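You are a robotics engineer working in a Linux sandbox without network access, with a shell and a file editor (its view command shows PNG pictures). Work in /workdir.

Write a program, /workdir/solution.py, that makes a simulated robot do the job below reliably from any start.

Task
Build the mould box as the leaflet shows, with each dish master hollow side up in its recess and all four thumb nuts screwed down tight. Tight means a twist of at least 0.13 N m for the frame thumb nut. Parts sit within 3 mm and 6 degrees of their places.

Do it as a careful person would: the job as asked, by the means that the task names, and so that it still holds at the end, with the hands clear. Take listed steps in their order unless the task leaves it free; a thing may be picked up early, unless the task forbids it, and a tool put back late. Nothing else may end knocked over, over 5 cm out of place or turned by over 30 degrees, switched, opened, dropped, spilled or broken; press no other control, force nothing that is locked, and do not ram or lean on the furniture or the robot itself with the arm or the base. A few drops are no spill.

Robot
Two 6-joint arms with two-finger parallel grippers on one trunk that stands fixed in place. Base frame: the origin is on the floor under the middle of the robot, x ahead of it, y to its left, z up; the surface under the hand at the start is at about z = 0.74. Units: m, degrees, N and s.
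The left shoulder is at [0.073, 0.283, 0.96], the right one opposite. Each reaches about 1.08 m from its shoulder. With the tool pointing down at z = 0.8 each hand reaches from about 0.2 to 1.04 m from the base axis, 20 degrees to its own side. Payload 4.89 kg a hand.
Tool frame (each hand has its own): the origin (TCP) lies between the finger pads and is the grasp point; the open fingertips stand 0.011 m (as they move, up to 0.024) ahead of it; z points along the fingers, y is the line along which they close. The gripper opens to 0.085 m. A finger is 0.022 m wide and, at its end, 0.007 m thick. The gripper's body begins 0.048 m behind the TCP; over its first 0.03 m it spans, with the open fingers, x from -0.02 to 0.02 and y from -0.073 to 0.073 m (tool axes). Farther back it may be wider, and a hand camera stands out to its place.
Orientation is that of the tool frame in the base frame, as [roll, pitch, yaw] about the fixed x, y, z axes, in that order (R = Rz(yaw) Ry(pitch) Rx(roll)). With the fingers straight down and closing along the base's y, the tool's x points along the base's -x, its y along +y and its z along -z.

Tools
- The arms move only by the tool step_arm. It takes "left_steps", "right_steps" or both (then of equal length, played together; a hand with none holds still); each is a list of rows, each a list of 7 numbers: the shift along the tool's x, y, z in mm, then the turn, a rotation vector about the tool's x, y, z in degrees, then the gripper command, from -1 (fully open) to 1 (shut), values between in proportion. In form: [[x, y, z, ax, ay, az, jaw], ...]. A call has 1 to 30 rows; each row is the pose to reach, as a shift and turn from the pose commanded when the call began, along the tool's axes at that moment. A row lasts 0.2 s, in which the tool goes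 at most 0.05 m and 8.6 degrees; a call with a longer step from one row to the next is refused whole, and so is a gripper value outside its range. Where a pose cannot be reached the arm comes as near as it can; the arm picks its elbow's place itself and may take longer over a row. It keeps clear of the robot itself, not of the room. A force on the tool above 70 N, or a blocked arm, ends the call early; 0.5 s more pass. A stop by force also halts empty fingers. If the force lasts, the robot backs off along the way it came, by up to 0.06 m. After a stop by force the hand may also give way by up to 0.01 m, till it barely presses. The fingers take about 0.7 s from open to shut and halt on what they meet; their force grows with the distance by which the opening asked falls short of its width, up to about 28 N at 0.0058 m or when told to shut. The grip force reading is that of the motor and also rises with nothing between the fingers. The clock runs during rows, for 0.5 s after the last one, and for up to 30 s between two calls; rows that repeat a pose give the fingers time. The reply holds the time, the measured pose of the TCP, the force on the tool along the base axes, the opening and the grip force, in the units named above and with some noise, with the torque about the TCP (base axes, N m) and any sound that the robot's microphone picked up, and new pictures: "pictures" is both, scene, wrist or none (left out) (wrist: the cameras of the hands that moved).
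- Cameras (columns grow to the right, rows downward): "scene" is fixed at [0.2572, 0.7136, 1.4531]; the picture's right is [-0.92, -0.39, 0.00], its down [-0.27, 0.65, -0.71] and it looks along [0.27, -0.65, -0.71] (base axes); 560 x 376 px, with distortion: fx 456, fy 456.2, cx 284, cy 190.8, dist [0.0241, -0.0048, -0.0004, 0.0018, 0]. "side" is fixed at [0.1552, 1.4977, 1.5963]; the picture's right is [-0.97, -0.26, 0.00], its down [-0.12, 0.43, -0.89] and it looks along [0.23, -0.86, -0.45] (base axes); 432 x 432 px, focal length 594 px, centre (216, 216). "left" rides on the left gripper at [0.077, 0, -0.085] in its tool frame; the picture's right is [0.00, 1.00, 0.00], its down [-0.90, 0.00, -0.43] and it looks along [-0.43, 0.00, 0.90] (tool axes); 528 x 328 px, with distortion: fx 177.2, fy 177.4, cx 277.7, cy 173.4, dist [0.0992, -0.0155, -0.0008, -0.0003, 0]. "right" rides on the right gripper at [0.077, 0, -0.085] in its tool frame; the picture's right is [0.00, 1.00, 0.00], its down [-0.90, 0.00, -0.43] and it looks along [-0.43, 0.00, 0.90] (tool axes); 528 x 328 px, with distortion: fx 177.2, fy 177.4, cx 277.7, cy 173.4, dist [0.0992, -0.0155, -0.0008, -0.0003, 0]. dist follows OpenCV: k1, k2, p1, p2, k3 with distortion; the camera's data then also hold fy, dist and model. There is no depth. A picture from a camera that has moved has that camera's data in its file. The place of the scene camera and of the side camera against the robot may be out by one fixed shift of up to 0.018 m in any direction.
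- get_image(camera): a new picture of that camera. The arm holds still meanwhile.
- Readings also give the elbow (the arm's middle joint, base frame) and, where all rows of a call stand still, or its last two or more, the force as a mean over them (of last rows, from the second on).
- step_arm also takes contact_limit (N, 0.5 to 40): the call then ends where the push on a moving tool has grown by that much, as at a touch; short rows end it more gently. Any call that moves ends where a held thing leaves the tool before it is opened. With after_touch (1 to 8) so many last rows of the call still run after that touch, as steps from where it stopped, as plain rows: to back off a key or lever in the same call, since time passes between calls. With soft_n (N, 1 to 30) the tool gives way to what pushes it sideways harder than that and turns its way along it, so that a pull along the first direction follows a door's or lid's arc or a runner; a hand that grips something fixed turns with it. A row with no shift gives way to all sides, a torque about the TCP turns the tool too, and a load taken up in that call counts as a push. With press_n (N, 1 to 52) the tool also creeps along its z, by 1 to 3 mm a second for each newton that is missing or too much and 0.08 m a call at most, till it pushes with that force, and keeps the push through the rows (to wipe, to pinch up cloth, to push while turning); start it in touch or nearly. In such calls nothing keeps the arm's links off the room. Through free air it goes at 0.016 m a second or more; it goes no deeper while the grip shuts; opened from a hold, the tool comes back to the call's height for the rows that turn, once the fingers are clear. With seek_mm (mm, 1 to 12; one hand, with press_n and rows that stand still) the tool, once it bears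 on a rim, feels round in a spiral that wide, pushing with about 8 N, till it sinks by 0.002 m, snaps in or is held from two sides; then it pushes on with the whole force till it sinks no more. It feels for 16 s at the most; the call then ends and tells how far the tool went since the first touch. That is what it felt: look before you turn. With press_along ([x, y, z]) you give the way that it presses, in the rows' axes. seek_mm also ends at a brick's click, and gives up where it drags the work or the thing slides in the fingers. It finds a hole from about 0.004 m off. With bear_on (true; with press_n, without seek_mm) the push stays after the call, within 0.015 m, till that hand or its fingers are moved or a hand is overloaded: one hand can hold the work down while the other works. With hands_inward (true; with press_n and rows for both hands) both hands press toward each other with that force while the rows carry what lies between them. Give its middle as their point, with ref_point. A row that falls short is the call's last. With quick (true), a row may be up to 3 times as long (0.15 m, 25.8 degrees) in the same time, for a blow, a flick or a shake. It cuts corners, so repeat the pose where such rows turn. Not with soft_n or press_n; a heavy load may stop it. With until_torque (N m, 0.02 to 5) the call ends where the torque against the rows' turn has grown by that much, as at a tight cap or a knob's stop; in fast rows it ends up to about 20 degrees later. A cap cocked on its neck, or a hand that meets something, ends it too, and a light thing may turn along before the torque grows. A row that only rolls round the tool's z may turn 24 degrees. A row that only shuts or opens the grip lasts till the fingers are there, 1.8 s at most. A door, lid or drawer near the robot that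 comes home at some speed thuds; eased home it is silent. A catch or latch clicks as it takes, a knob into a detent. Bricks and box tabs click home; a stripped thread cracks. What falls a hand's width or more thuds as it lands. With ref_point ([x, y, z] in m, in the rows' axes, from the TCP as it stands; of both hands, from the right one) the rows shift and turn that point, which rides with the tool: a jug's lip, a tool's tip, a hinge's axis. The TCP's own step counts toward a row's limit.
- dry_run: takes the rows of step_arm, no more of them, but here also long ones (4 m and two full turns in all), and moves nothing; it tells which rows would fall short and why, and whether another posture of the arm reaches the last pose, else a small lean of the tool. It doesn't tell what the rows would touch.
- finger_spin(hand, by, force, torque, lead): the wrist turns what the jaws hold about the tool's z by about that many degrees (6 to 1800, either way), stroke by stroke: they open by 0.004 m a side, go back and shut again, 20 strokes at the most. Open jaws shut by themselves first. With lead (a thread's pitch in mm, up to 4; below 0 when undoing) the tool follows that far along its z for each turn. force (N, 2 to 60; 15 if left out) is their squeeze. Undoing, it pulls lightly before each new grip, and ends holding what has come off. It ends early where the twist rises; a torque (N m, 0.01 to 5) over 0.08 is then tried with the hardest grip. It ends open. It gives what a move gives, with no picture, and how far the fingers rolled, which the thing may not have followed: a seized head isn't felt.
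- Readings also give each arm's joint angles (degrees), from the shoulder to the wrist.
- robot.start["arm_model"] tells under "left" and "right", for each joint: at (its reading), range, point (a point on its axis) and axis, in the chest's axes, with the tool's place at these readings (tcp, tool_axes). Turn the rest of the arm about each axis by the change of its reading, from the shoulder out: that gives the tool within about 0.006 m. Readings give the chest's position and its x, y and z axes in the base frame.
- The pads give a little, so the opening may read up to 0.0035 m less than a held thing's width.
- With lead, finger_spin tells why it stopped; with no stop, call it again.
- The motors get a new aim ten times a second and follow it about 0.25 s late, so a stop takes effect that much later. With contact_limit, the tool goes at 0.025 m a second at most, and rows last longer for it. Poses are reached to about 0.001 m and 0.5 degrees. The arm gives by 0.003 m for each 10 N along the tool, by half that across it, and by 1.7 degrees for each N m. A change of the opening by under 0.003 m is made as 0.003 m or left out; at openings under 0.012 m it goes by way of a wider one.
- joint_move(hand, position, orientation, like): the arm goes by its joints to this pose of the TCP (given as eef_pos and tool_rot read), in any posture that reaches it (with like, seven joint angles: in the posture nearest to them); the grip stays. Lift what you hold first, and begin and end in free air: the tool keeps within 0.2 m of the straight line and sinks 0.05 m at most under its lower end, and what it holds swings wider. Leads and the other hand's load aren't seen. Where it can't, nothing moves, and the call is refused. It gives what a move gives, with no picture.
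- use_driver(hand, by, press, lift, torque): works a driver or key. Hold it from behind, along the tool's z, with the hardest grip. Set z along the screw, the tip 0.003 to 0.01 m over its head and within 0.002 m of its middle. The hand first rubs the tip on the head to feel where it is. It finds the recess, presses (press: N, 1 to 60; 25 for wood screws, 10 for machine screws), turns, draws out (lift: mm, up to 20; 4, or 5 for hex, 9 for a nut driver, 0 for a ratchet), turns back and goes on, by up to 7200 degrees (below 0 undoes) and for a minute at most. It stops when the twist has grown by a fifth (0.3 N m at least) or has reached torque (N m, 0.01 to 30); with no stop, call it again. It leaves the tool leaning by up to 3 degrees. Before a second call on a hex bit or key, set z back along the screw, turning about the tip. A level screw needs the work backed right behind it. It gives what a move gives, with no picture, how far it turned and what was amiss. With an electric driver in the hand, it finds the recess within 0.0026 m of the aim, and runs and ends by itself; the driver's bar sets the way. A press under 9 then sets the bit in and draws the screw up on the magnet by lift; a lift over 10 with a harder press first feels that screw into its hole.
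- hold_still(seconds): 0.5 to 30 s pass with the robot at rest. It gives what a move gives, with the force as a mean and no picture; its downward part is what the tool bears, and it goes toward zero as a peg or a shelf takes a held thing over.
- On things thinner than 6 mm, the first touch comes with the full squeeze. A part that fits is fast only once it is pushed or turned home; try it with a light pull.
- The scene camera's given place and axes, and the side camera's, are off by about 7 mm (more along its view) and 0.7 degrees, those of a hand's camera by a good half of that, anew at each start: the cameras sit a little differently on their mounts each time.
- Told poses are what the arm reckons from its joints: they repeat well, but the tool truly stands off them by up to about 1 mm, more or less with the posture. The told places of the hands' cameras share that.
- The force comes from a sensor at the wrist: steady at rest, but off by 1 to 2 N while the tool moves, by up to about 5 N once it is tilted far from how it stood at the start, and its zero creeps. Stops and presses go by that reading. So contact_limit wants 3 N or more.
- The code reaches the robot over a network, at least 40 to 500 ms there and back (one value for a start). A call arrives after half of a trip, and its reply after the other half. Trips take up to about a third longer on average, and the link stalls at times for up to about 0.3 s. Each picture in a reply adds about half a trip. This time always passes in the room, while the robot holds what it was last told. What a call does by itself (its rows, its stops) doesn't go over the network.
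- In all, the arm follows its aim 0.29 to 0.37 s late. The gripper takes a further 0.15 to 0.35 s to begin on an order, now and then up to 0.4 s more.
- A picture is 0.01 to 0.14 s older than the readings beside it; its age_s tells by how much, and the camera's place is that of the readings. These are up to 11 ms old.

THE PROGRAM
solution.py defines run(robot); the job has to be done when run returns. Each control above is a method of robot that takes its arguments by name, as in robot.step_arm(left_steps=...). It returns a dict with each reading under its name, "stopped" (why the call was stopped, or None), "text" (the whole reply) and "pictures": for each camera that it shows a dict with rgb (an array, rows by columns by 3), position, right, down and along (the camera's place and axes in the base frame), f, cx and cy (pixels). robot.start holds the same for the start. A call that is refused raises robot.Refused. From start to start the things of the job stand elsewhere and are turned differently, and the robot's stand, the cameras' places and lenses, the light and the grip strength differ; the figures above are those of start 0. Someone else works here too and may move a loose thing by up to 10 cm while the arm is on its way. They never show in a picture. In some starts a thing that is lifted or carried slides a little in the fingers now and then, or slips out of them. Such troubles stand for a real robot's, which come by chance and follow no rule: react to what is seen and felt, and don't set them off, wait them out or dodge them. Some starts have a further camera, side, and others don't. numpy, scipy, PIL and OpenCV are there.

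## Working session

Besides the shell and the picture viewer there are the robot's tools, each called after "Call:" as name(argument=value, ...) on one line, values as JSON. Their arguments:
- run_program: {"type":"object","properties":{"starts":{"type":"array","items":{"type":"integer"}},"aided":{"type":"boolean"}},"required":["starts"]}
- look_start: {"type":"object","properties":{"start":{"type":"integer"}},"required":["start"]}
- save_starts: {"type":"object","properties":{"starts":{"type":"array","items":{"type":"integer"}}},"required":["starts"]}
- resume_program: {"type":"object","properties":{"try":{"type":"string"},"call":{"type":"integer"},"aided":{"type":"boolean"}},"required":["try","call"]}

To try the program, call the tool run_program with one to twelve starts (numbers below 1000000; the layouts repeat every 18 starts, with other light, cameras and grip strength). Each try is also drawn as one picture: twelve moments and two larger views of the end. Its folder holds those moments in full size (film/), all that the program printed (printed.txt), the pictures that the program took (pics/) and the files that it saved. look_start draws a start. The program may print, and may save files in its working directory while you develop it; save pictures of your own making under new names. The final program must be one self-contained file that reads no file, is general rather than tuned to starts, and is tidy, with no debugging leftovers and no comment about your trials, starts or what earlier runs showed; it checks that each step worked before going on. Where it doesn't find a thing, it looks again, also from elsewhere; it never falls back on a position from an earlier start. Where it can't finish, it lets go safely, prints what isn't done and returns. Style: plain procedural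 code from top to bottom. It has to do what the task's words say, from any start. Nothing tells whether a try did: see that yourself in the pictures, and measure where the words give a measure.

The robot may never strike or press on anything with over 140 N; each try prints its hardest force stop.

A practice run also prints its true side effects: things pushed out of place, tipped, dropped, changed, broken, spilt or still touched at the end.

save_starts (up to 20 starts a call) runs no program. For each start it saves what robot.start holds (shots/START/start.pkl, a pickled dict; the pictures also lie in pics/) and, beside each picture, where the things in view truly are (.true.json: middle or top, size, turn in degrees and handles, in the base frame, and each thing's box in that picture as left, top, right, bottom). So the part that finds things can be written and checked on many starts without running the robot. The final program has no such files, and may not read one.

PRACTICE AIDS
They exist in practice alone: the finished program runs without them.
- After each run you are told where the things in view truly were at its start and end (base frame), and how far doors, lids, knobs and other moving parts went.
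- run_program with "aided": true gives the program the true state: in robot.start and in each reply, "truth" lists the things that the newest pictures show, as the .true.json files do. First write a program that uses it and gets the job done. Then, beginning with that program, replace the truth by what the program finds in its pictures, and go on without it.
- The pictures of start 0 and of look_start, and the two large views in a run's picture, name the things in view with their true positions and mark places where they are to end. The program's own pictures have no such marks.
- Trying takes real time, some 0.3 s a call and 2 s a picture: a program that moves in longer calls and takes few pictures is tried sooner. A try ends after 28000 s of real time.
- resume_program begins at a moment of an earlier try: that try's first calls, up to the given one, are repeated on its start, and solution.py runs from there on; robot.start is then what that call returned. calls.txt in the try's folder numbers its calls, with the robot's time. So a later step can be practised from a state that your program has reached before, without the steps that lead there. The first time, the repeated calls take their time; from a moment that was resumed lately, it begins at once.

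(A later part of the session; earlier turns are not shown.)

View /workdir/tmp/scenes0.png

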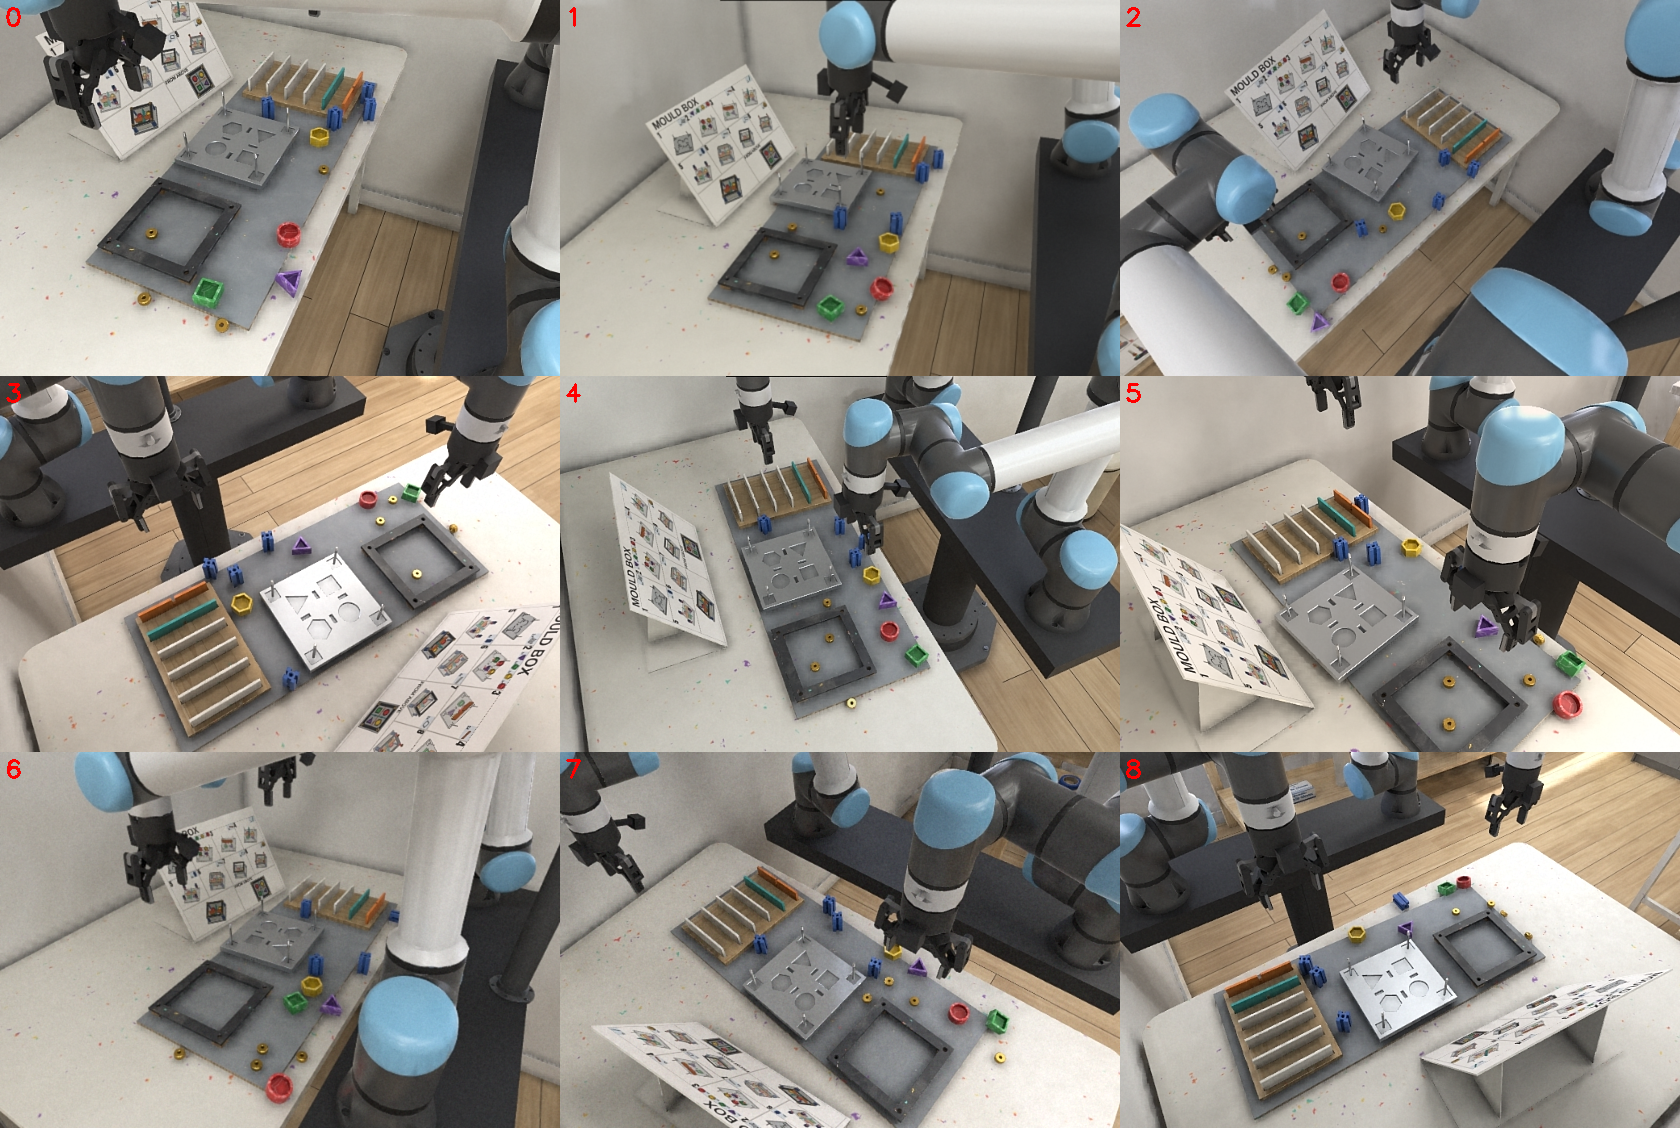

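View /workdir/tmp/scenes1.png

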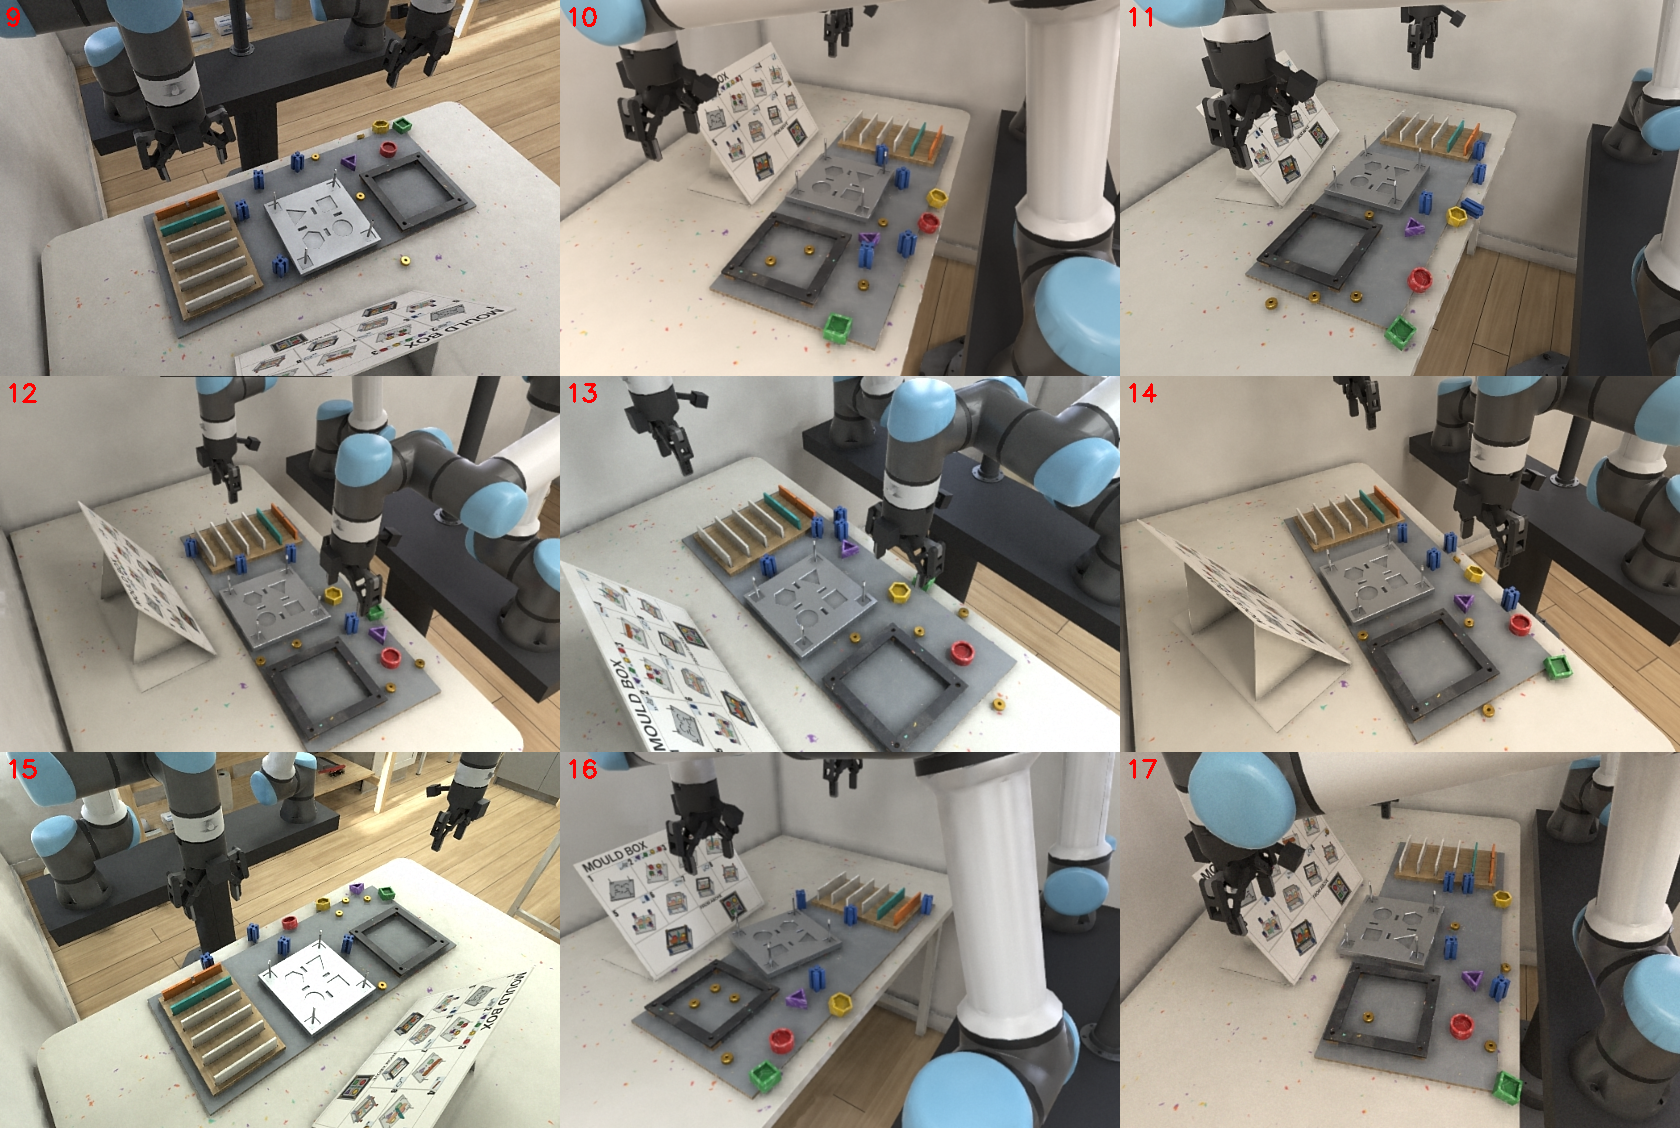

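```bash
cd /workdir; cat > tmp/dump.py <<'E'
import json,glob
for i in range(18):
    seen={}
    for f in sorted(glob.glob(f'shots/{i}/pics/*.true.json')):
        for t in json.load(open(f))['things']:
            seen[(t['name'],tuple(t['centre']))]=t
    print('==',i)
    w=0
    for k in sorted(seen):
        t=seen[k]
        if t['name']=='wall panel':
            w+=1
            if w>1: continue
        if t['name']=='teal divider': continue
        print('  ',t['name'][:12],t['centre'],t['size'] if i==0 or t['tilt']>30 else '',t['yaw'],t['tilt'] or '', t['foot_top_z'][0], {a:b for a,b in t.items() if a not in('name','centre','size','yaw','tilt','foot_top_z','box')} or '')
E
python3 tmp/dump.py
```

```text
== 0
   grooved corn [0.431, -0.239, 0.767] [0.026, 0.026, 0.054] -67.0  0.74 
   grooved corn [0.452, -0.293, 0.776] [0.026, 0.026, 0.054] 89.0  0.749 
   grooved corn [0.497, -0.158, 0.776] [0.026, 0.026, 0.054] 152.0  0.749 
   grooved corn [0.664, -0.134, 0.776] [0.026, 0.026, 0.054] 40.0  0.749 
   hexagonal di [0.512, -0.094, 0.761] [0.044, 0.051, 0.024] -160.0  0.749 
   mould box ba [0.674, 0.005, 0.792] [0.216, 0.216, 0.087] -91.0  0.749 
   orange divid [0.488, -0.278, 0.773] [0.16, 0.006, 0.046] -91.0  0.75 
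   round dish m [0.468, 0.208, 0.761] [0.046, 0.046, 0.024] 150.0  0.749 
   square dish  [0.547, 0.379, 0.761] [0.04, 0.04, 0.024] -175.0  0.749 
   top frame [0.686, 0.275, 0.765] [0.2, 0.2, 0.008] -91.0  0.761 
   triangular d [0.434, 0.3, 0.756] [0.042, 0.048, 0.024] -171.0 11 0.74 
   wall panel [0.592, -0.279, 0.775] [0.153, 0.006, 0.05] -91.0  0.75 
== 1
   grooved corn [0.439, -0.38, 0.767]  -70.0  0.74 
   grooved corn [0.467, -0.278, 0.776]  -122.0  0.749 
   grooved corn [0.482, -0.03, 0.776]  114.0  0.749 
   grooved corn [0.618, -0.01, 0.776]  -179.0  0.749 
   hexagonal di [0.485, 0.027, 0.761]  -98.0  0.749 
   mould box ba [0.719, -0.152, 0.792]  -92.0  0.749 
   orange divid [0.498, -0.377, 0.773]  -91.0  0.75 
   round dish m [0.463, 0.175, 0.76]  132.0 24 0.736 
   square dish  [0.547, 0.26, 0.761]  68.0  0.749 
   top frame [0.697, 0.174, 0.765]  -91.0  0.761 
   triangular d [0.544, 0.104, 0.761]  -138.0  0.749 
   wall panel [0.602, -0.379, 0.775]  -91.0  0.75 
== 2
   grooved corn [0.395, -0.075, 0.776]  -170.0  0.749 
   grooved corn [0.397, -0.231, 0.776]  102.0  0.749 
   grooved corn [0.488, -0.201, 0.776]  -110.0  0.749 
   grooved corn [0.488, 0.138, 0.776]  63.0  0.749 
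   hexagonal di [0.462, 0.027, 0.761]  24.0  0.749 
   mould box ba [0.647, -0.038, 0.792]  -78.0  0.749 
   orange divid [0.434, -0.319, 0.773]  -90.0  0.75 
   round dish m [0.415, 0.274, 0.761]  123.0  0.749 
   square dish  [0.451, 0.382, 0.757]  -86.0 16 0.74 
   top frame [0.624, 0.236, 0.765]  -90.0  0.761 
   triangular d [0.372, 0.37, 0.754]  37.0 19 0.733 
   wall panel [0.538, -0.319, 0.775]  -90.0  0.75 
== 3
   grooved corn [0.452, -0.124, 0.776]  53.0  0.749 
   grooved corn [0.455, 0.031, 0.776]  160.0  0.749 
   grooved corn [0.5, -0.082, 0.776]  -90.0  0.749 
   grooved corn [0.775, -0.101, 0.776]  33.0  0.749 
   hexagonal di [0.567, -0.103, 0.761]  107.0  0.749 
   mould box ba [0.673, 0.052, 0.792]  -90.0  0.749 
   orange divid [0.489, -0.232, 0.773]  -90.0  0.75 
   round dish m [0.468, 0.333, 0.761]  75.0  0.749 
   square dish  [0.511, 0.446, 0.761]  31.0  0.749 
   top frame [0.683, 0.322, 0.765]  -90.0  0.761 
   triangular d [0.509, 0.103, 0.761]  -148.0  0.749 
   wall panel [0.593, -0.233, 0.775]  -90.0  0.75 
== 4
   grooved corn [0.397, 0.021, 0.776]  -129.0  0.749 
   grooved corn [0.439, -0.059, 0.776]  -14.0  0.749 
   grooved corn [0.447, 0.066, 0.776]  -92.0  0.749 
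   grooved corn [0.636, -0.146, 0.776]  -67.0  0.749 
   hexagonal di [0.425, 0.129, 0.761]  -26.0  0.749 
   mould box ba [0.617, 0.016, 0.792]  -92.0  0.749 
   orange divid [0.427, -0.264, 0.773]  -92.0  0.75 
   round dish m [0.458, 0.301, 0.761]  -92.0  0.749 
   square dish  [0.427, 0.386, 0.761]  -162.0  0.749 
   top frame [0.633, 0.286, 0.765]  -92.0  0.761 
   triangular d [0.423, 0.211, 0.761]  78.0  0.749 
   wall panel [0.531, -0.266, 0.775]  -92.0  0.75 
== 5
   grooved corn [0.379, -0.03, 0.767]  172.0  0.74 
   grooved corn [0.414, -0.377, 0.776]  94.0  0.749 
   grooved corn [0.505, -0.207, 0.776]  -18.0  0.749 
   grooved corn [0.555, -0.272, 0.776]  178.0  0.749 
   hexagonal di [0.411, -0.178, 0.761]  106.0  0.749 
   mould box ba [0.66, -0.101, 0.792]  -86.0  0.749 
   orange divid [0.443, -0.38, 0.773]  -90.0  0.75 
   round dish m [0.468, 0.318, 0.758]  -24.0 16 0.738 
   square dish  [0.39, 0.271, 0.758]  0.0 23 0.74 
   top frame [0.629, 0.176, 0.765]  -90.0  0.761 
   triangular d [0.451, 0.111, 0.761]  -60.0  0.749 
   wall panel [0.547, -0.379, 0.775]  -90.0  0.75 
== 6
   grooved corn [0.229, -0.256, 0.753] [0.026, 0.026, 0.054] -176.0 90 0.74 
   grooved corn [0.233, 0.037, 0.767]  10.0  0.74 
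   grooved corn [0.329, 0.118, 0.776]  -113.0  0.749 
   grooved corn [0.481, -0.118, 0.776]  -85.0  0.749 
   hexagonal di [0.31, 0.177, 0.761]  -75.0  0.749 
   mould box ba [0.491, 0.053, 0.792]  -176.0  0.749 
   orange divid [0.298, -0.228, 0.773]  -90.0  0.75 
   round dish m [0.237, 0.446, 0.757]  -152.0 15 0.738 
   square dish  [0.316, 0.245, 0.761]  61.0  0.749 
   top frame [0.483, 0.328, 0.765]  -90.0  0.761 
   triangular d [0.238, 0.212, 0.757]  -4.0 16 0.739 
   wall panel [0.402, -0.228, 0.775]  -90.0  0.75 
== 7
   grooved corn [0.303, -0.187, 0.776]  98.0  0.749 
   grooved corn [0.337, -0.135, 0.776]  -50.0  0.749 
   grooved corn [0.403, 0.029, 0.776]  102.0  0.749 
   grooved corn [0.514, -0.251, 0.776]  124.0  0.749 
   hexagonal di [0.321, 0.033, 0.761]  125.0  0.749 
   mould box ba [0.532, -0.092, 0.792]  -95.0  0.749 
   orange divid [0.324, -0.359, 0.773]  -95.0  0.75 
   round dish m [0.387, 0.254, 0.761]  78.0  0.749 
   square dish  [0.353, 0.336, 0.759]  -172.0 23 0.74 
   top frame [0.565, 0.176, 0.765]  -95.0  0.761 
   triangular d [0.333, 0.121, 0.761]  -97.0  0.749 
   wall panel [0.428, -0.369, 0.775]  -95.0  0.75 
== 8
   grooved corn [0.431, 0.159, 0.753] [0.026, 0.026, 0.054] 88.0 90 0.74 
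   grooved corn [0.504, -0.189, 0.776]  148.0  0.749 
   grooved corn [0.554, -0.181, 0.776]  -157.0  0.749 
   grooved corn [0.701, -0.19, 0.776]  49.0  0.749 
   hexagonal di [0.477, -0.024, 0.761]  84.0  0.749 
   mould box ba [0.682, -0.03, 0.792]  -94.0  0.749 
   orange divid [0.479, -0.301, 0.773]  -94.0  0.75 
   round dish m [0.479, 0.371, 0.758]  8.0 18 0.739 
   square dish  [0.47, 0.308, 0.757]  -89.0 16 0.74 
   top frame [0.71, 0.238, 0.765]  -94.0  0.761 
   triangular d [0.537, 0.099, 0.761]  51.0  0.749 
   wall panel [0.582, -0.309, 0.775]  -94.0  0.75 
== 9
   grooved corn [0.468, -0.05, 0.776]  20.0  0.749 
   grooved corn [0.481, -0.172, 0.776]  -113.0  0.749 
   grooved corn [0.556, -0.249, 0.776]  -179.0  0.749 
   grooved corn [0.738, -0.226, 0.776]  116.0  0.749 
   hexagonal di [0.433, 0.252, 0.758]  -87.0 16 0.739 
   mould box ba [0.666, -0.084, 0.792]  -90.0  0.749 
   orange divid [0.484, -0.369, 0.773]  -90.0  0.75 
   round dish m [0.525, 0.216, 0.761]  67.0  0.749 
   square dish  [0.459, 0.311, 0.761]  99.0  0.749 
   top frame [0.674, 0.186, 0.765]  -90.0  0.761 
   triangular d [0.517, 0.086, 0.761]  56.0  0.749 
   wall panel [0.588, -0.369, 0.775]  -90.0  0.75 
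== 10
   grooved corn [0.309, 0.156, 0.776]  54.0  0.749 
   grooved corn [0.376, -0.077, 0.776]  52.0  0.749 
   grooved corn [0.379, 0.218, 0.776]  -83.0  0.749 
   grooved corn [0.458, -0.168, 0.776]  -139.0  0.749 
   hexagonal di [0.278, -0.051, 0.757]  37.0 14 0.738 
   mould box ba [0.517, -0.011, 0.792]  -91.0  0.749 
   orange divid [0.328, -0.291, 0.773]  -91.0  0.75 
   round dish m [0.281, 0.049, 0.757]  79.0 15 0.739 
   square dish  [0.375, 0.389, 0.761]  -88.0  0.749 
   top frame [0.532, 0.259, 0.765]  -91.0  0.761 
   triangular d [0.384, 0.154, 0.761]  54.0  0.749 
   wall panel [0.432, -0.294, 0.775]  -91.0  0.75 
== 11
   grooved corn [0.417, -0.048, 0.753] [0.026, 0.026, 0.054] -120.0 90 0.74 
   grooved corn [0.433, -0.184, 0.767]  -95.0  0.74 
   grooved corn [0.462, -0.291, 0.776]  -11.0  0.749 
   grooved corn [0.522, 0.004, 0.776]  93.0  0.749 
   hexagonal di [0.443, 0.004, 0.757]  -32.0 13 0.738 
   mould box ba [0.681, -0.061, 0.792]  -90.0  0.749 
   orange divid [0.498, -0.346, 0.773]  -90.0  0.75 
   round dish m [0.455, 0.222, 0.76]  47.0 23 0.736 
   square dish  [0.446, 0.343, 0.757]  -102.0 16 0.74 
   top frame [0.69, 0.209, 0.765]  -90.0  0.761 
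   triangular d [0.517, 0.083, 0.761]  7.0  0.749 
   wall panel [0.602, -0.346, 0.775]  -90.0  0.75 
== 12
   grooved corn [0.401, -0.122, 0.776]  -108.0  0.749 
   grooved corn [0.406, 0.18, 0.776]  74.0  0.749 
   grooved corn [0.545, -0.153, 0.776]  -9.0  0.749 
   grooved corn [0.638, -0.289, 0.776]  -41.0  0.749 
   hexagonal di [0.383, 0.068, 0.761]  150.0  0.749 
   mould box ba [0.537, 0.017, 0.792]  -92.0  0.749 
   orange divid [0.343, -0.26, 0.773]  -92.0  0.75 
   round dish m [0.382, 0.304, 0.761]  -92.0  0.749 
   square dish  [0.324, 0.165, 0.761]  -9.0  0.749 
   top frame [0.556, 0.287, 0.765]  -92.0  0.761 
   triangular d [0.351, 0.232, 0.761]  12.0  0.749 
   wall panel [0.447, -0.264, 0.775]  -92.0  0.75 
== 13
   grooved corn [0.331, -0.173, 0.767]  -173.0  0.74 
   grooved corn [0.37, -0.124, 0.776]  -95.0  0.749 
   grooved corn [0.41, -0.173, 0.776]  40.0  0.749 
   grooved corn [0.586, -0.145, 0.776]  -159.0  0.749 
   hexagonal di [0.404, 0.115, 0.761]  -75.0  0.749 
   mould box ba [0.571, -0.004, 0.792]  -90.0  0.749 
   orange divid [0.39, -0.29, 0.773]  -90.0  0.75 
   round dish m [0.427, 0.311, 0.761]  -121.0  0.749 
   square dish  [0.331, 0.126, 0.757]  103.0 13 0.74 
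   top frame [0.579, 0.266, 0.765]  -90.0  0.761 
   triangular d [0.39, -0.066, 0.761]  -45.0  0.749 
   wall panel [0.494, -0.29, 0.775]  -90.0  0.75 
== 14
   grooved corn [0.382, 0.042, 0.767]  -6.0  0.74 
   grooved corn [0.386, 0.291, 0.767]  -95.0  0.74 
   grooved corn [0.467, 0.086, 0.776]  6.0  0.749 
   grooved corn [0.479, -0.055, 0.776]  61.0  0.749 
   hexagonal di [0.397, 0.171, 0.759]  -60.0 21 0.736 
   mould box ba [0.626, 0.064, 0.792]  -90.0  0.749 
   orange divid [0.443, -0.22, 0.773]  -90.0  0.75 
   round dish m [0.415, 0.359, 0.761]  -84.0  0.749 
   square dish  [0.424, 0.479, 0.758]  -109.0 15 0.74 
   top frame [0.636, 0.334, 0.765]  -90.0  0.761 
   triangular d [0.472, 0.241, 0.761]  -1.0  0.749 
   wall panel [0.547, -0.221, 0.775]  -90.0  0.75 
== 15
   grooved corn [0.481, -0.084, 0.767]  121.0  0.74 
   grooved corn [0.51, -0.249, 0.776]  -178.0  0.749 
   grooved corn [0.583, -0.049, 0.776]  24.0  0.749 
   grooved corn [0.684, 0.098, 0.776]  37.0  0.749 
   hexagonal di [0.5, 0.172, 0.757]  -70.0 15 0.738 
   mould box ba [0.727, -0.053, 0.792]  -179.0  0.749 
   orange divid [0.543, -0.308, 0.773]  -91.0  0.75 
   round dish m [0.506, 0.031, 0.76]  10.0 24 0.738 
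   square dish  [0.588, 0.369, 0.761]  -115.0  0.749 
   top frame [0.746, 0.242, 0.765]  -91.0  0.761 
   triangular d [0.512, 0.32, 0.76]  -100.0 19 0.739 
   wall panel [0.647, -0.31, 0.775]  -91.0  0.75 
== 16
   grooved corn [0.398, -0.337, 0.776]  -168.0  0.749 
   grooved corn [0.472, 0.108, 0.776]  -18.0  0.749 
   grooved corn [0.554, -0.167, 0.776]  -108.0  0.749 
   grooved corn [0.726, -0.166, 0.776]  46.0  0.749 
   hexagonal di [0.391, 0.137, 0.759]  -14.0 20 0.739 
   mould box ba [0.647, 0.012, 0.792]  -110.0  0.749 
   orange divid [0.434, -0.283, 0.773]  -91.0  0.75 
   round dish m [0.43, 0.284, 0.761]  -74.0  0.749 
   square dish  [0.403, 0.363, 0.761]  169.0  0.749 
   top frame [0.629, 0.27, 0.765]  -91.0  0.761 
   triangular d [0.469, 0.174, 0.761]  -13.0  0.749 
   wall panel [0.538, -0.284, 0.775]  -91.0  0.75 
== 17
   grooved corn [0.253, 0.255, 0.776]  142.0  0.749 
   grooved corn [0.352, -0.103, 0.776]  17.0  0.749 
   grooved corn [0.368, 0.157, 0.776]  104.0  0.749 
   grooved corn [0.404, -0.099, 0.776]  -91.0  0.749 
   hexagonal di [0.256, -0.072, 0.761]  -36.0  0.749 
   mould box ba [0.519, 0.104, 0.789]  176.0 2 0.741 
   orange divid [0.292, -0.216, 0.773]  -89.0  0.75 
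   round dish m [0.32, 0.356, 0.761]  78.0  0.749 
   square dish  [0.229, 0.462, 0.757]  169.0 16 0.74 
   top frame [0.477, 0.34, 0.765]  -89.0  0.761 
   triangular d [0.314, 0.227, 0.761]  163.0  0.749 
   wall panel [0.396, -0.215, 0.775]  -89.0  0.75 
```

Call:
look_start(start=17)

```text
t: 0.0
left_eef_pos: [0.6542, 0.4095, 1.0473]
left_tool_rot: [180.0, 0.0, 180.0]
left_ft_force: [0.0, 0.0, 0.0]
left_torque: [0.0, 0.0, 0.0]
left_gripper_width: 0.0853
left_gripper_force: 0.1
left_joint angles: [-12.0, 13.1, 0.0, 89.3, 102.5, 90.0, -12.0]
left_elbow: [0.1561, 0.4331, 1.3739]
right_eef_pos: [0.5567, -0.0607, 1.0005]
right_tool_rot: [180.0, 0.0, 179.9]
right_ft_force: [0.0, 0.0, 0.0]
right_torque: [0.0, 0.0, 0.0]
right_gripper_width: 0.0853
right_gripper_force: 0.1
right_joint angles: [23.3, 17.3, 0.0, 91.1, 108.3, 90.0, 23.4]
right_elbow: [0.173, -0.364, 1.3658]
chest position: [-0.0001, -0.0001, 0.96]
chest axes: [[1.0, 0.0, 0.0], [0.0, 1.0, 0.0], [0.0, 0.0, 1.0]]
pictures: runs/002_start17/pics/000_scene.png, runs/002_start17/pics/000_right.png, runs/002_start17/pics/000_left.png, runs/002_start17/pics/000_side.png
```

```bash
cd /workdir; python3 -c "
import pickle, cv2, numpy as np
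ims=[]
for i,b in [(16,(0,60,260,250)),(1,(60,50,320,240))]:
    s=pickle.load(open(f'shots/{i}/start.pkl','rb'))
    im=s['pictures']['scene']['rgb'][b[1]:b[3],b[0]:b[2]]
    ims.append(cv2.resize(im,None,fx=3.5,fy=3.5,interpolation=cv2.INTER_CUBIC))
cv2.imwrite('tmp/a.png',np.hstack(ims)[:,:,::-1])
"
```

```text
(no output)
```

View /workdir/tmp/a.png

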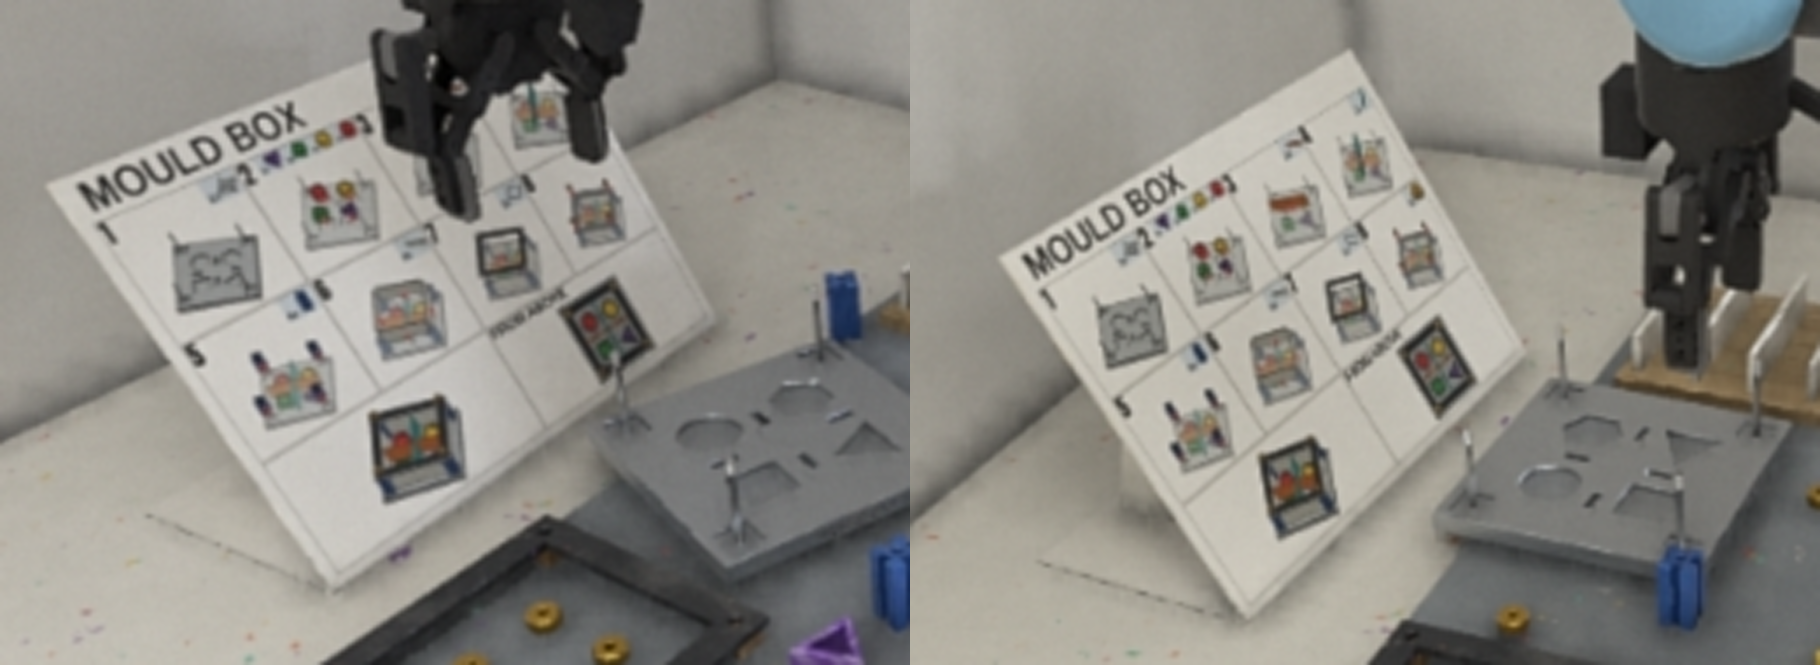

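```bash
cd /workdir; mkdir -p dev; cat > dev/geo.py <<'E'
import numpy as np, cv2, json, pickle, glob
from scipy.spatial.transform import Rotation as Rot
def load(path):
    c=json.load(open(path[:-4]+'.json'))
    c={k:(np.array(v) if isinstance(v,list) else v) for k,v in c.items()}
    c['rgb']=cv2.imread(path)[:,:,::-1].copy()
    return c
def KD(c):
    K=np.array([[c['f'],0,c['cx']],[0,c.get('fy',c['f']),c['cy']],[0,0,1.]])
    return K,np.array(c.get('dist',np.zeros(5)),float)
def axes(c): return np.array([c['right'],c['down'],c['along']])
def proj(c,P):
    P=np.asarray(P,float); q=(P-c['position'])@axes(c).T
    K,D=KD(c); x=q[...,0]/q[...,2]; y=q[...,1]/q[...,2]; r=x*x+y*y
    k=1+D[0]*r+D[1]*r*r
    u=x*k+2*D[2]*x*y+D[3]*(r+2*x*x); v=y*k+D[2]*(r+2*y*y)+2*D[3]*x*y
    return np.stack([K[0,0]*u+K[0,2],K[1,1]*v+K[1,2]],-1)
def ray(c,uv):
    K,D=KD(c); uv=np.asarray(uv,float).reshape(-1,1,2)
    n=cv2.undistortPointsIter(uv,K,D,None,None,(3,40,1e-9)).reshape(-1,2)
    d=np.c_[n,np.ones(len(n))]@axes(c)
    return d/np.linalg.norm(d,axis=1)[:,None]
def on_plane(c,uv,z):
    d=ray(c,uv); return c['position']+d*((z-c['position'][2])/d[:,2])[:,None]
def tri(obs):
    A=np.zeros((3,3)); b=np.zeros(3)
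    for c,uv in obs:
        d=ray(c,uv)[0]; M=np.eye(3)-np.outer(d,d); A+=M; b+=M@c['position']
    return np.linalg.solve(A,b)
def ortho(c,o,ex,ey,w,h,res):
    gx,gy=np.meshgrid((np.arange(int(w/res))+.5)*res-w/2,(np.arange(int(h/res))+.5)*res-h/2)
    P=np.asarray(o)+gx[...,None]*np.asarray(ex)+gy[...,None]*np.asarray(ey)
    uv=proj(c,P).astype(np.float32)
    return cv2.remap(c['rgb'],uv[...,0],uv[...,1],cv2.INTER_CUBIC)
def save(path,im): cv2.imwrite(path,np.ascontiguousarray(im[:,:,::-1]) if im.ndim==3 else im)
def mont(ims,n,scale=1):
    ims=[cv2.resize(i,None,fx=scale,fy=scale,interpolation=cv2.INTER_CUBIC) if scale!=1 else i for i in ims]
    ims=[np.dstack([i]*3) if i.ndim==2 else i for i in ims]
    h=max(i.shape[0] for i in ims); w=max(i.shape[1] for i in ims)
    ims=[np.pad(i,((0,h-i.shape[0]+2),(0,w-i.shape[1]+2),(0,0))) for i in ims]
    while len(ims)%n: ims.append(ims[0]*0)
    return np.vstack([np.hstack(ims[k:k+n]) for k in range(0,len(ims),n)])
E
python3 -c "
import sys; sys.path.insert(0,'dev')
from geo import *
s=pickle.load(open('shots/12/start.pkl','rb'))['pictures']
save('tmp/a.png',mont([s[k]['rgb'] for k in ('scene','side','left','right')],2,1.6))
"
```

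```text
(no output)
```

View /workdir/tmp/a.png

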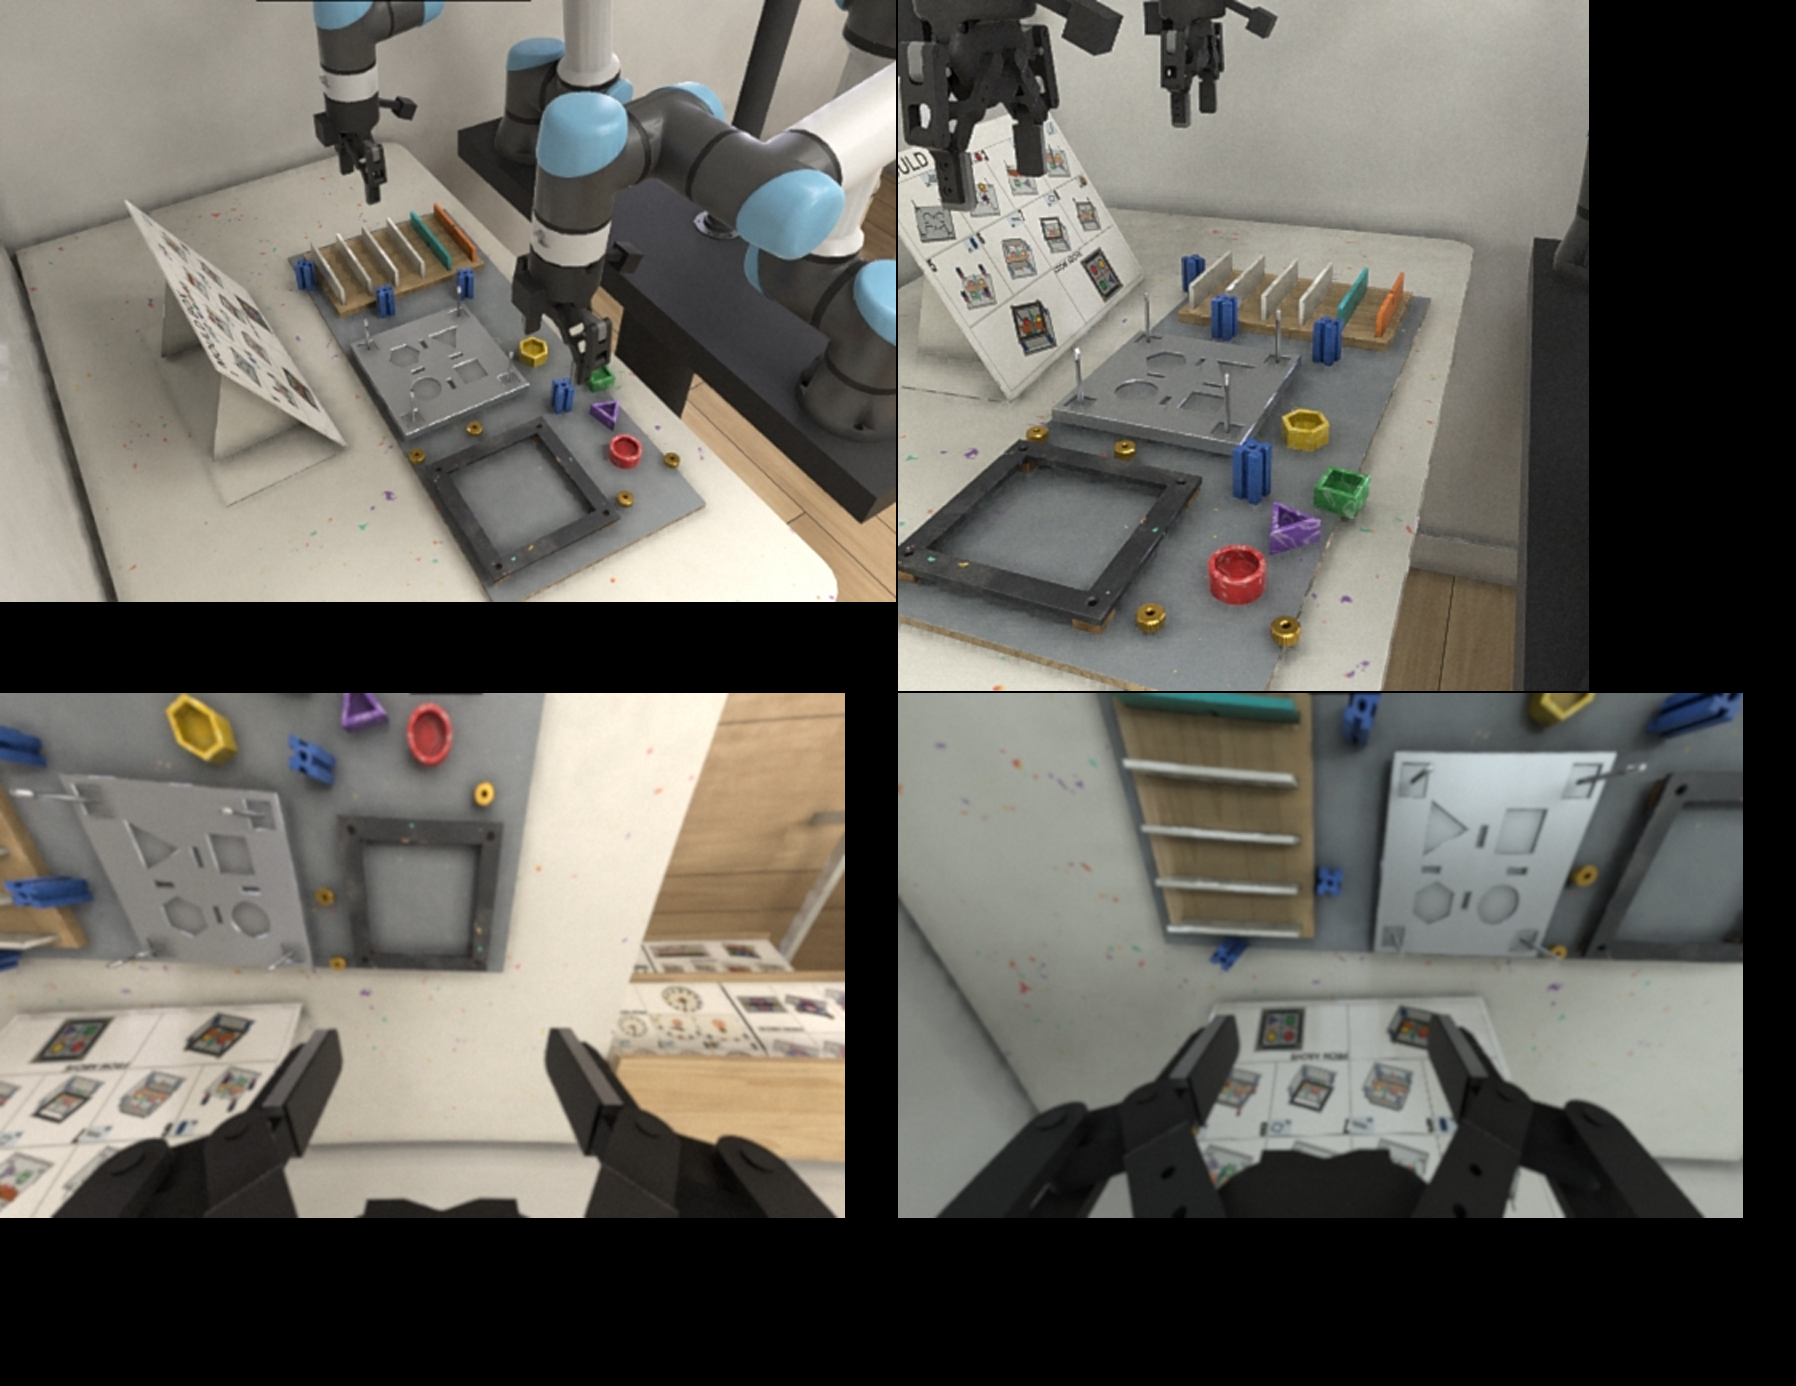

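```bash
cd /workdir; python3 -c "
import sys; sys.path.insert(0,'dev')
from geo import *
np.set_printoptions(precision=4,suppress=True)
for i in range(18):
  S=pickle.load(open(f'shots/{i}/start.pkl','rb')); s=S['pictures']
  for h in ('left','right'):
    c=s[h]; R=Rot.from_euler('xyz',S[h+'_tool_rot'],degrees=True).as_matrix()
    print(i,h,R.T@(c['position']-S[h+'_eef_pos']),R.T@c['along'],R.T@c['right'],c['f'],c['cx'],c['cy'],c['dist'],c['rgb'].shape)
s=pickle.load(open('shots/12/start.pkl','rb'))['pictures']
print(on_plane(s['scene'],[(346/1.6,447/1.6)],0.74), on_plane(s['right'],[((1484-898)/1.6,(997-693)/1.6),((1216-898)/1.6,(1000-693)/1.6)],0.74))
for z in (0.9,0.95,1.0): print(on_plane(s['scene'],[(127/1.6,202/1.6),(226/1.6,375/1.6)],z))
"
```

```text
0 left [ 0.077   0.     -0.0839] [-0.4297 -0.0024  0.903 ] [-0.0024  1.      0.0015] 177.2 277.7 173.4 [ 0.0992 -0.0155 -0.0008 -0.0003  0.    ] (328, 528, 3)
0 right [ 0.0771  0.0004 -0.0846] [-0.4282 -0.0017  0.9036] [-0.0024  1.      0.0007] 177.2 277.7 173.4 [ 0.0992 -0.0155 -0.0008 -0.0003  0.    ] (328, 528, 3)
1 left [ 0.0767 -0.0001 -0.0839] [-0.4304 -0.0019  0.9027] [-0.0011  1.      0.0015] 177.2 277.7 173.4 [ 0.0992 -0.0155 -0.0008 -0.0003  0.    ] (328, 528, 3)
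1 right [ 0.0766  0.     -0.0845] [-0.4295 -0.0007  0.9031] [-0.0016  1.      0.    ] 177.2 277.7 173.4 [ 0.0992 -0.0155 -0.0008 -0.0003  0.    ] (328, 528, 3)
2 left [ 0.0771  0.0001 -0.0836] [-0.4288 -0.0005  0.9033] [0.0002 1.     0.0006] 177.2 277.7 173.4 [ 0.0992 -0.0155 -0.0008 -0.0003  0.    ] (328, 528, 3)
2 right [ 0.0771 -0.0002 -0.0844] [-0.4304 -0.0001  0.9027] [0.0001 1.     0.0001] 177.2 277.7 173.4 [ 0.0992 -0.0155 -0.0008 -0.0003  0.    ] (328, 528, 3)
3 left [ 0.0766 -0.0001 -0.084 ] [-0.4312 -0.0005  0.9023] [-0.0001  1.      0.0004] 177.2 277.7 173.4 [ 0.0992 -0.0155 -0.0008 -0.0003  0.    ] (328, 528, 3)
3 right [ 0.0767  0.0004 -0.0847] [-0.4314 -0.0004  0.9022] [-0.0008  1.      0.    ] 177.2 277.7 173.4 [ 0.0992 -0.0155 -0.0008 -0.0003  0.    ] (328, 528, 3)
4 left [ 0.0768  0.0002 -0.0836] [-0.43    0.0023  0.9028] [ 0.      1.     -0.0026] 177.2 277.7 173.4 [ 0.0992 -0.0155 -0.0008 -0.0003  0.    ] (328, 528, 3)
4 right [ 0.0767  0.0006 -0.0847] [-0.4292  0.0017  0.9032] [-0.0002  1.     -0.0019] 177.2 277.7 173.4 [ 0.0992 -0.0155 -0.0008 -0.0003  0.    ] (328, 528, 3)
5 left [ 0.077   0.0002 -0.0839] [-0.429  -0.      0.9033] [-0.0012  1.     -0.0005] 177.2 277.7 173.4 [ 0.0992 -0.0155 -0.0008 -0.0003  0.    ] (328, 528, 3)
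5 right [ 0.0774 -0.0002 -0.0846] [-0.4289  0.0004  0.9034] [ 0.0001  1.     -0.0004] 177.2 277.7 173.4 [ 0.0992 -0.0155 -0.0008 -0.0003  0.    ] (328, 528, 3)
6 left [ 0.0771  0.     -0.0838] [-0.4309  0.0011  0.9024] [-0.0007  1.     -0.0014] 177.2 277.7 173.4 [ 0.0992 -0.0155 -0.0008 -0.0003  0.    ] (328, 528, 3)
6 right [ 0.0769 -0.0006 -0.0843] [-0.4306  0.002   0.9026] [ 0.0001  1.     -0.0023] 177.2 277.7 173.4 [ 0.0992 -0.0155 -0.0008 -0.0003  0.    ] (328, 528, 3)
7 left [ 0.077  -0.     -0.0839] [-0.4305  0.0017  0.9025] [ 0.0011  1.     -0.0014] 177.2 277.7 173.4 [ 0.0992 -0.0155 -0.0008 -0.0003  0.    ] (328, 528, 3)
7 right [ 0.0769 -0.0003 -0.0849] [-0.4303  0.0013  0.9027] [ 0.0009  1.     -0.0011] 177.2 277.7 173.4 [ 0.0992 -0.0155 -0.0008 -0.0003  0.    ] (328, 528, 3)
8 left [ 0.0769  0.0003 -0.084 ] [-0.4311  0.      0.9024] [-0.0016  1.     -0.0009] 177.2 277.7 173.4 [ 0.0992 -0.0155 -0.0008 -0.0003  0.    ] (328, 528, 3)
8 right [ 0.0767  0.0001 -0.0844] [-0.43    0.0003  0.9028] [-0.0011  1.     -0.0008] 177.2 277.7 173.4 [ 0.0992 -0.0155 -0.0008 -0.0003  0.    ] (328, 528, 3)
9 left [ 0.0767  0.     -0.0835] [-0.4289 -0.001   0.9033] [-0.0001  1.      0.0012] 177.2 277.7 173.4 [ 0.0992 -0.0155 -0.0008 -0.0003  0.    ] (328, 528, 3)
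9 right [ 0.0766  0.0003 -0.0847] [-0.4289 -0.0006  0.9033] [0.0007 1.     0.001 ] 177.2 277.7 173.4 [ 0.0992 -0.0155 -0.0008 -0.0003  0.    ] (328, 528, 3)
10 left [ 0.0769 -0.     -0.0836] [-0.4298 -0.001   0.903 ] [-0.0003  1.      0.001 ] 177.2 277.7 173.4 [ 0.0992 -0.0155 -0.0008 -0.0003  0.    ] (328, 528, 3)
10 right [ 0.0766  0.0004 -0.0845] [-0.4305 -0.0011  0.9026] [-0.0007  1.      0.0009] 177.2 277.7 173.4 [ 0.0992 -0.0155 -0.0008 -0.0003  0.    ] (328, 528, 3)
11 left [ 0.0767 -0.0001 -0.0841] [-0.4287  0.0001  0.9034] [-0.0009  1.     -0.0005] 177.2 277.7 173.4 [ 0.0992 -0.0155 -0.0008 -0.0003  0.    ] (328, 528, 3)
11 right [ 0.0768  0.0002 -0.0847] [-0.4291 -0.0002  0.9033] [-0.0013  1.     -0.0004] 177.2 277.7 173.4 [ 0.0992 -0.0155 -0.0008 -0.0003  0.    ] (328, 528, 3)
12 left [ 0.0767 -0.     -0.084 ] [-0.4306  0.      0.9026] [-0.0005  1.     -0.0003] 177.2 277.7 173.4 [ 0.0992 -0.0155 -0.0008 -0.0003  0.    ] (328, 528, 3)
12 right [ 0.0747 -0.0005 -0.0804] [-0.431  -0.0007  0.9024] [-0.0011  1.      0.0003] 177.2 277.7 173.4 [ 0.0992 -0.0155 -0.0008 -0.0003  0.    ] (328, 528, 3)
13 left [ 0.0768  0.0004 -0.0836] [-0.4298 -0.0009  0.903 ] [-0.0012  1.      0.0005] 177.2 277.7 173.4 [ 0.0992 -0.0155 -0.0008 -0.0003  0.    ] (328, 528, 3)
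13 right [ 0.077   0.0002 -0.0847] [-0.4296 -0.001   0.903 ] [-0.001   1.      0.0006] 177.2 277.7 173.4 [ 0.0992 -0.0155 -0.0008 -0.0003  0.    ] (328, 528, 3)
14 left [ 0.0772  0.0001 -0.0837] [-0.4308  0.0002  0.9024] [0.0012 1.     0.0005] 177.2 277.7 173.4 [ 0.0992 -0.0155 -0.0008 -0.0003  0.    ] (328, 528, 3)
14 right [ 0.0773 -0.0004 -0.0846] [-0.4303  0.0011  0.9028] [ 0.0014  1.     -0.0006] 177.2 277.7 173.4 [ 0.0992 -0.0155 -0.0008 -0.0003  0.    ] (328, 528, 3)
15 left [ 0.0767  0.0001 -0.0839] [-0.431   0.0009  0.9023] [ 0.0013  1.     -0.0004] 177.2 277.7 173.4 [ 0.0992 -0.0155 -0.0008 -0.0003  0.    ] (328, 528, 3)
15 right [ 0.0772 -0.0003 -0.0845] [-0.4307  0.0019  0.9025] [ 0.0018  1.     -0.0011] 177.2 277.7 173.4 [ 0.0992 -0.0155 -0.0008 -0.0003  0.    ] (328, 528, 3)
16 left [ 0.077  -0.     -0.0842] [-0.4312  0.001   0.9023] [ 0.0016  1.     -0.0003] 177.2 277.7 173.4 [ 0.0992 -0.0155 -0.0008 -0.0003  0.    ] (328, 528, 3)
16 right [ 0.0768 -0.0001 -0.0845] [-0.4308  0.0004  0.9025] [ 0.0012  1.     -0.    ] 177.2 277.7 173.4 [ 0.0992 -0.0155 -0.0008 -0.0003  0.    ] (328, 528, 3)
17 left [ 0.0765 -0.0001 -0.0835] [-0.4295  0.0005  0.9031] [-0.0004  1.     -0.0008] 177.2 277.7 173.4 [ 0.0992 -0.0155 -0.0008 -0.0003  0.    ] (328, 528, 3)
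17 right [ 0.0763 -0.0001 -0.0845] [-0.4295 -0.0002  0.9031] [-0.0001  1.      0.0001] 177.2 277.7 173.4 [ 0.0992 -0.0155 -0.0008 -0.0003  0.    ] (328, 528, 3)
[[0.7226 0.0879 0.74  ]] [[ 0.729   0.0723  0.74  ]
 [ 0.7341 -0.3391  0.74  ]]
[[ 0.8656 -0.466   0.9   ]
 [ 0.8512  0.0117  0.9   ]]
[[ 0.8713 -0.3878  0.95  ]
 [ 0.8579  0.0606  0.95  ]]
[[ 0.8771 -0.3097  1.    ]
 [ 0.8645  0.1095  1.    ]]
```

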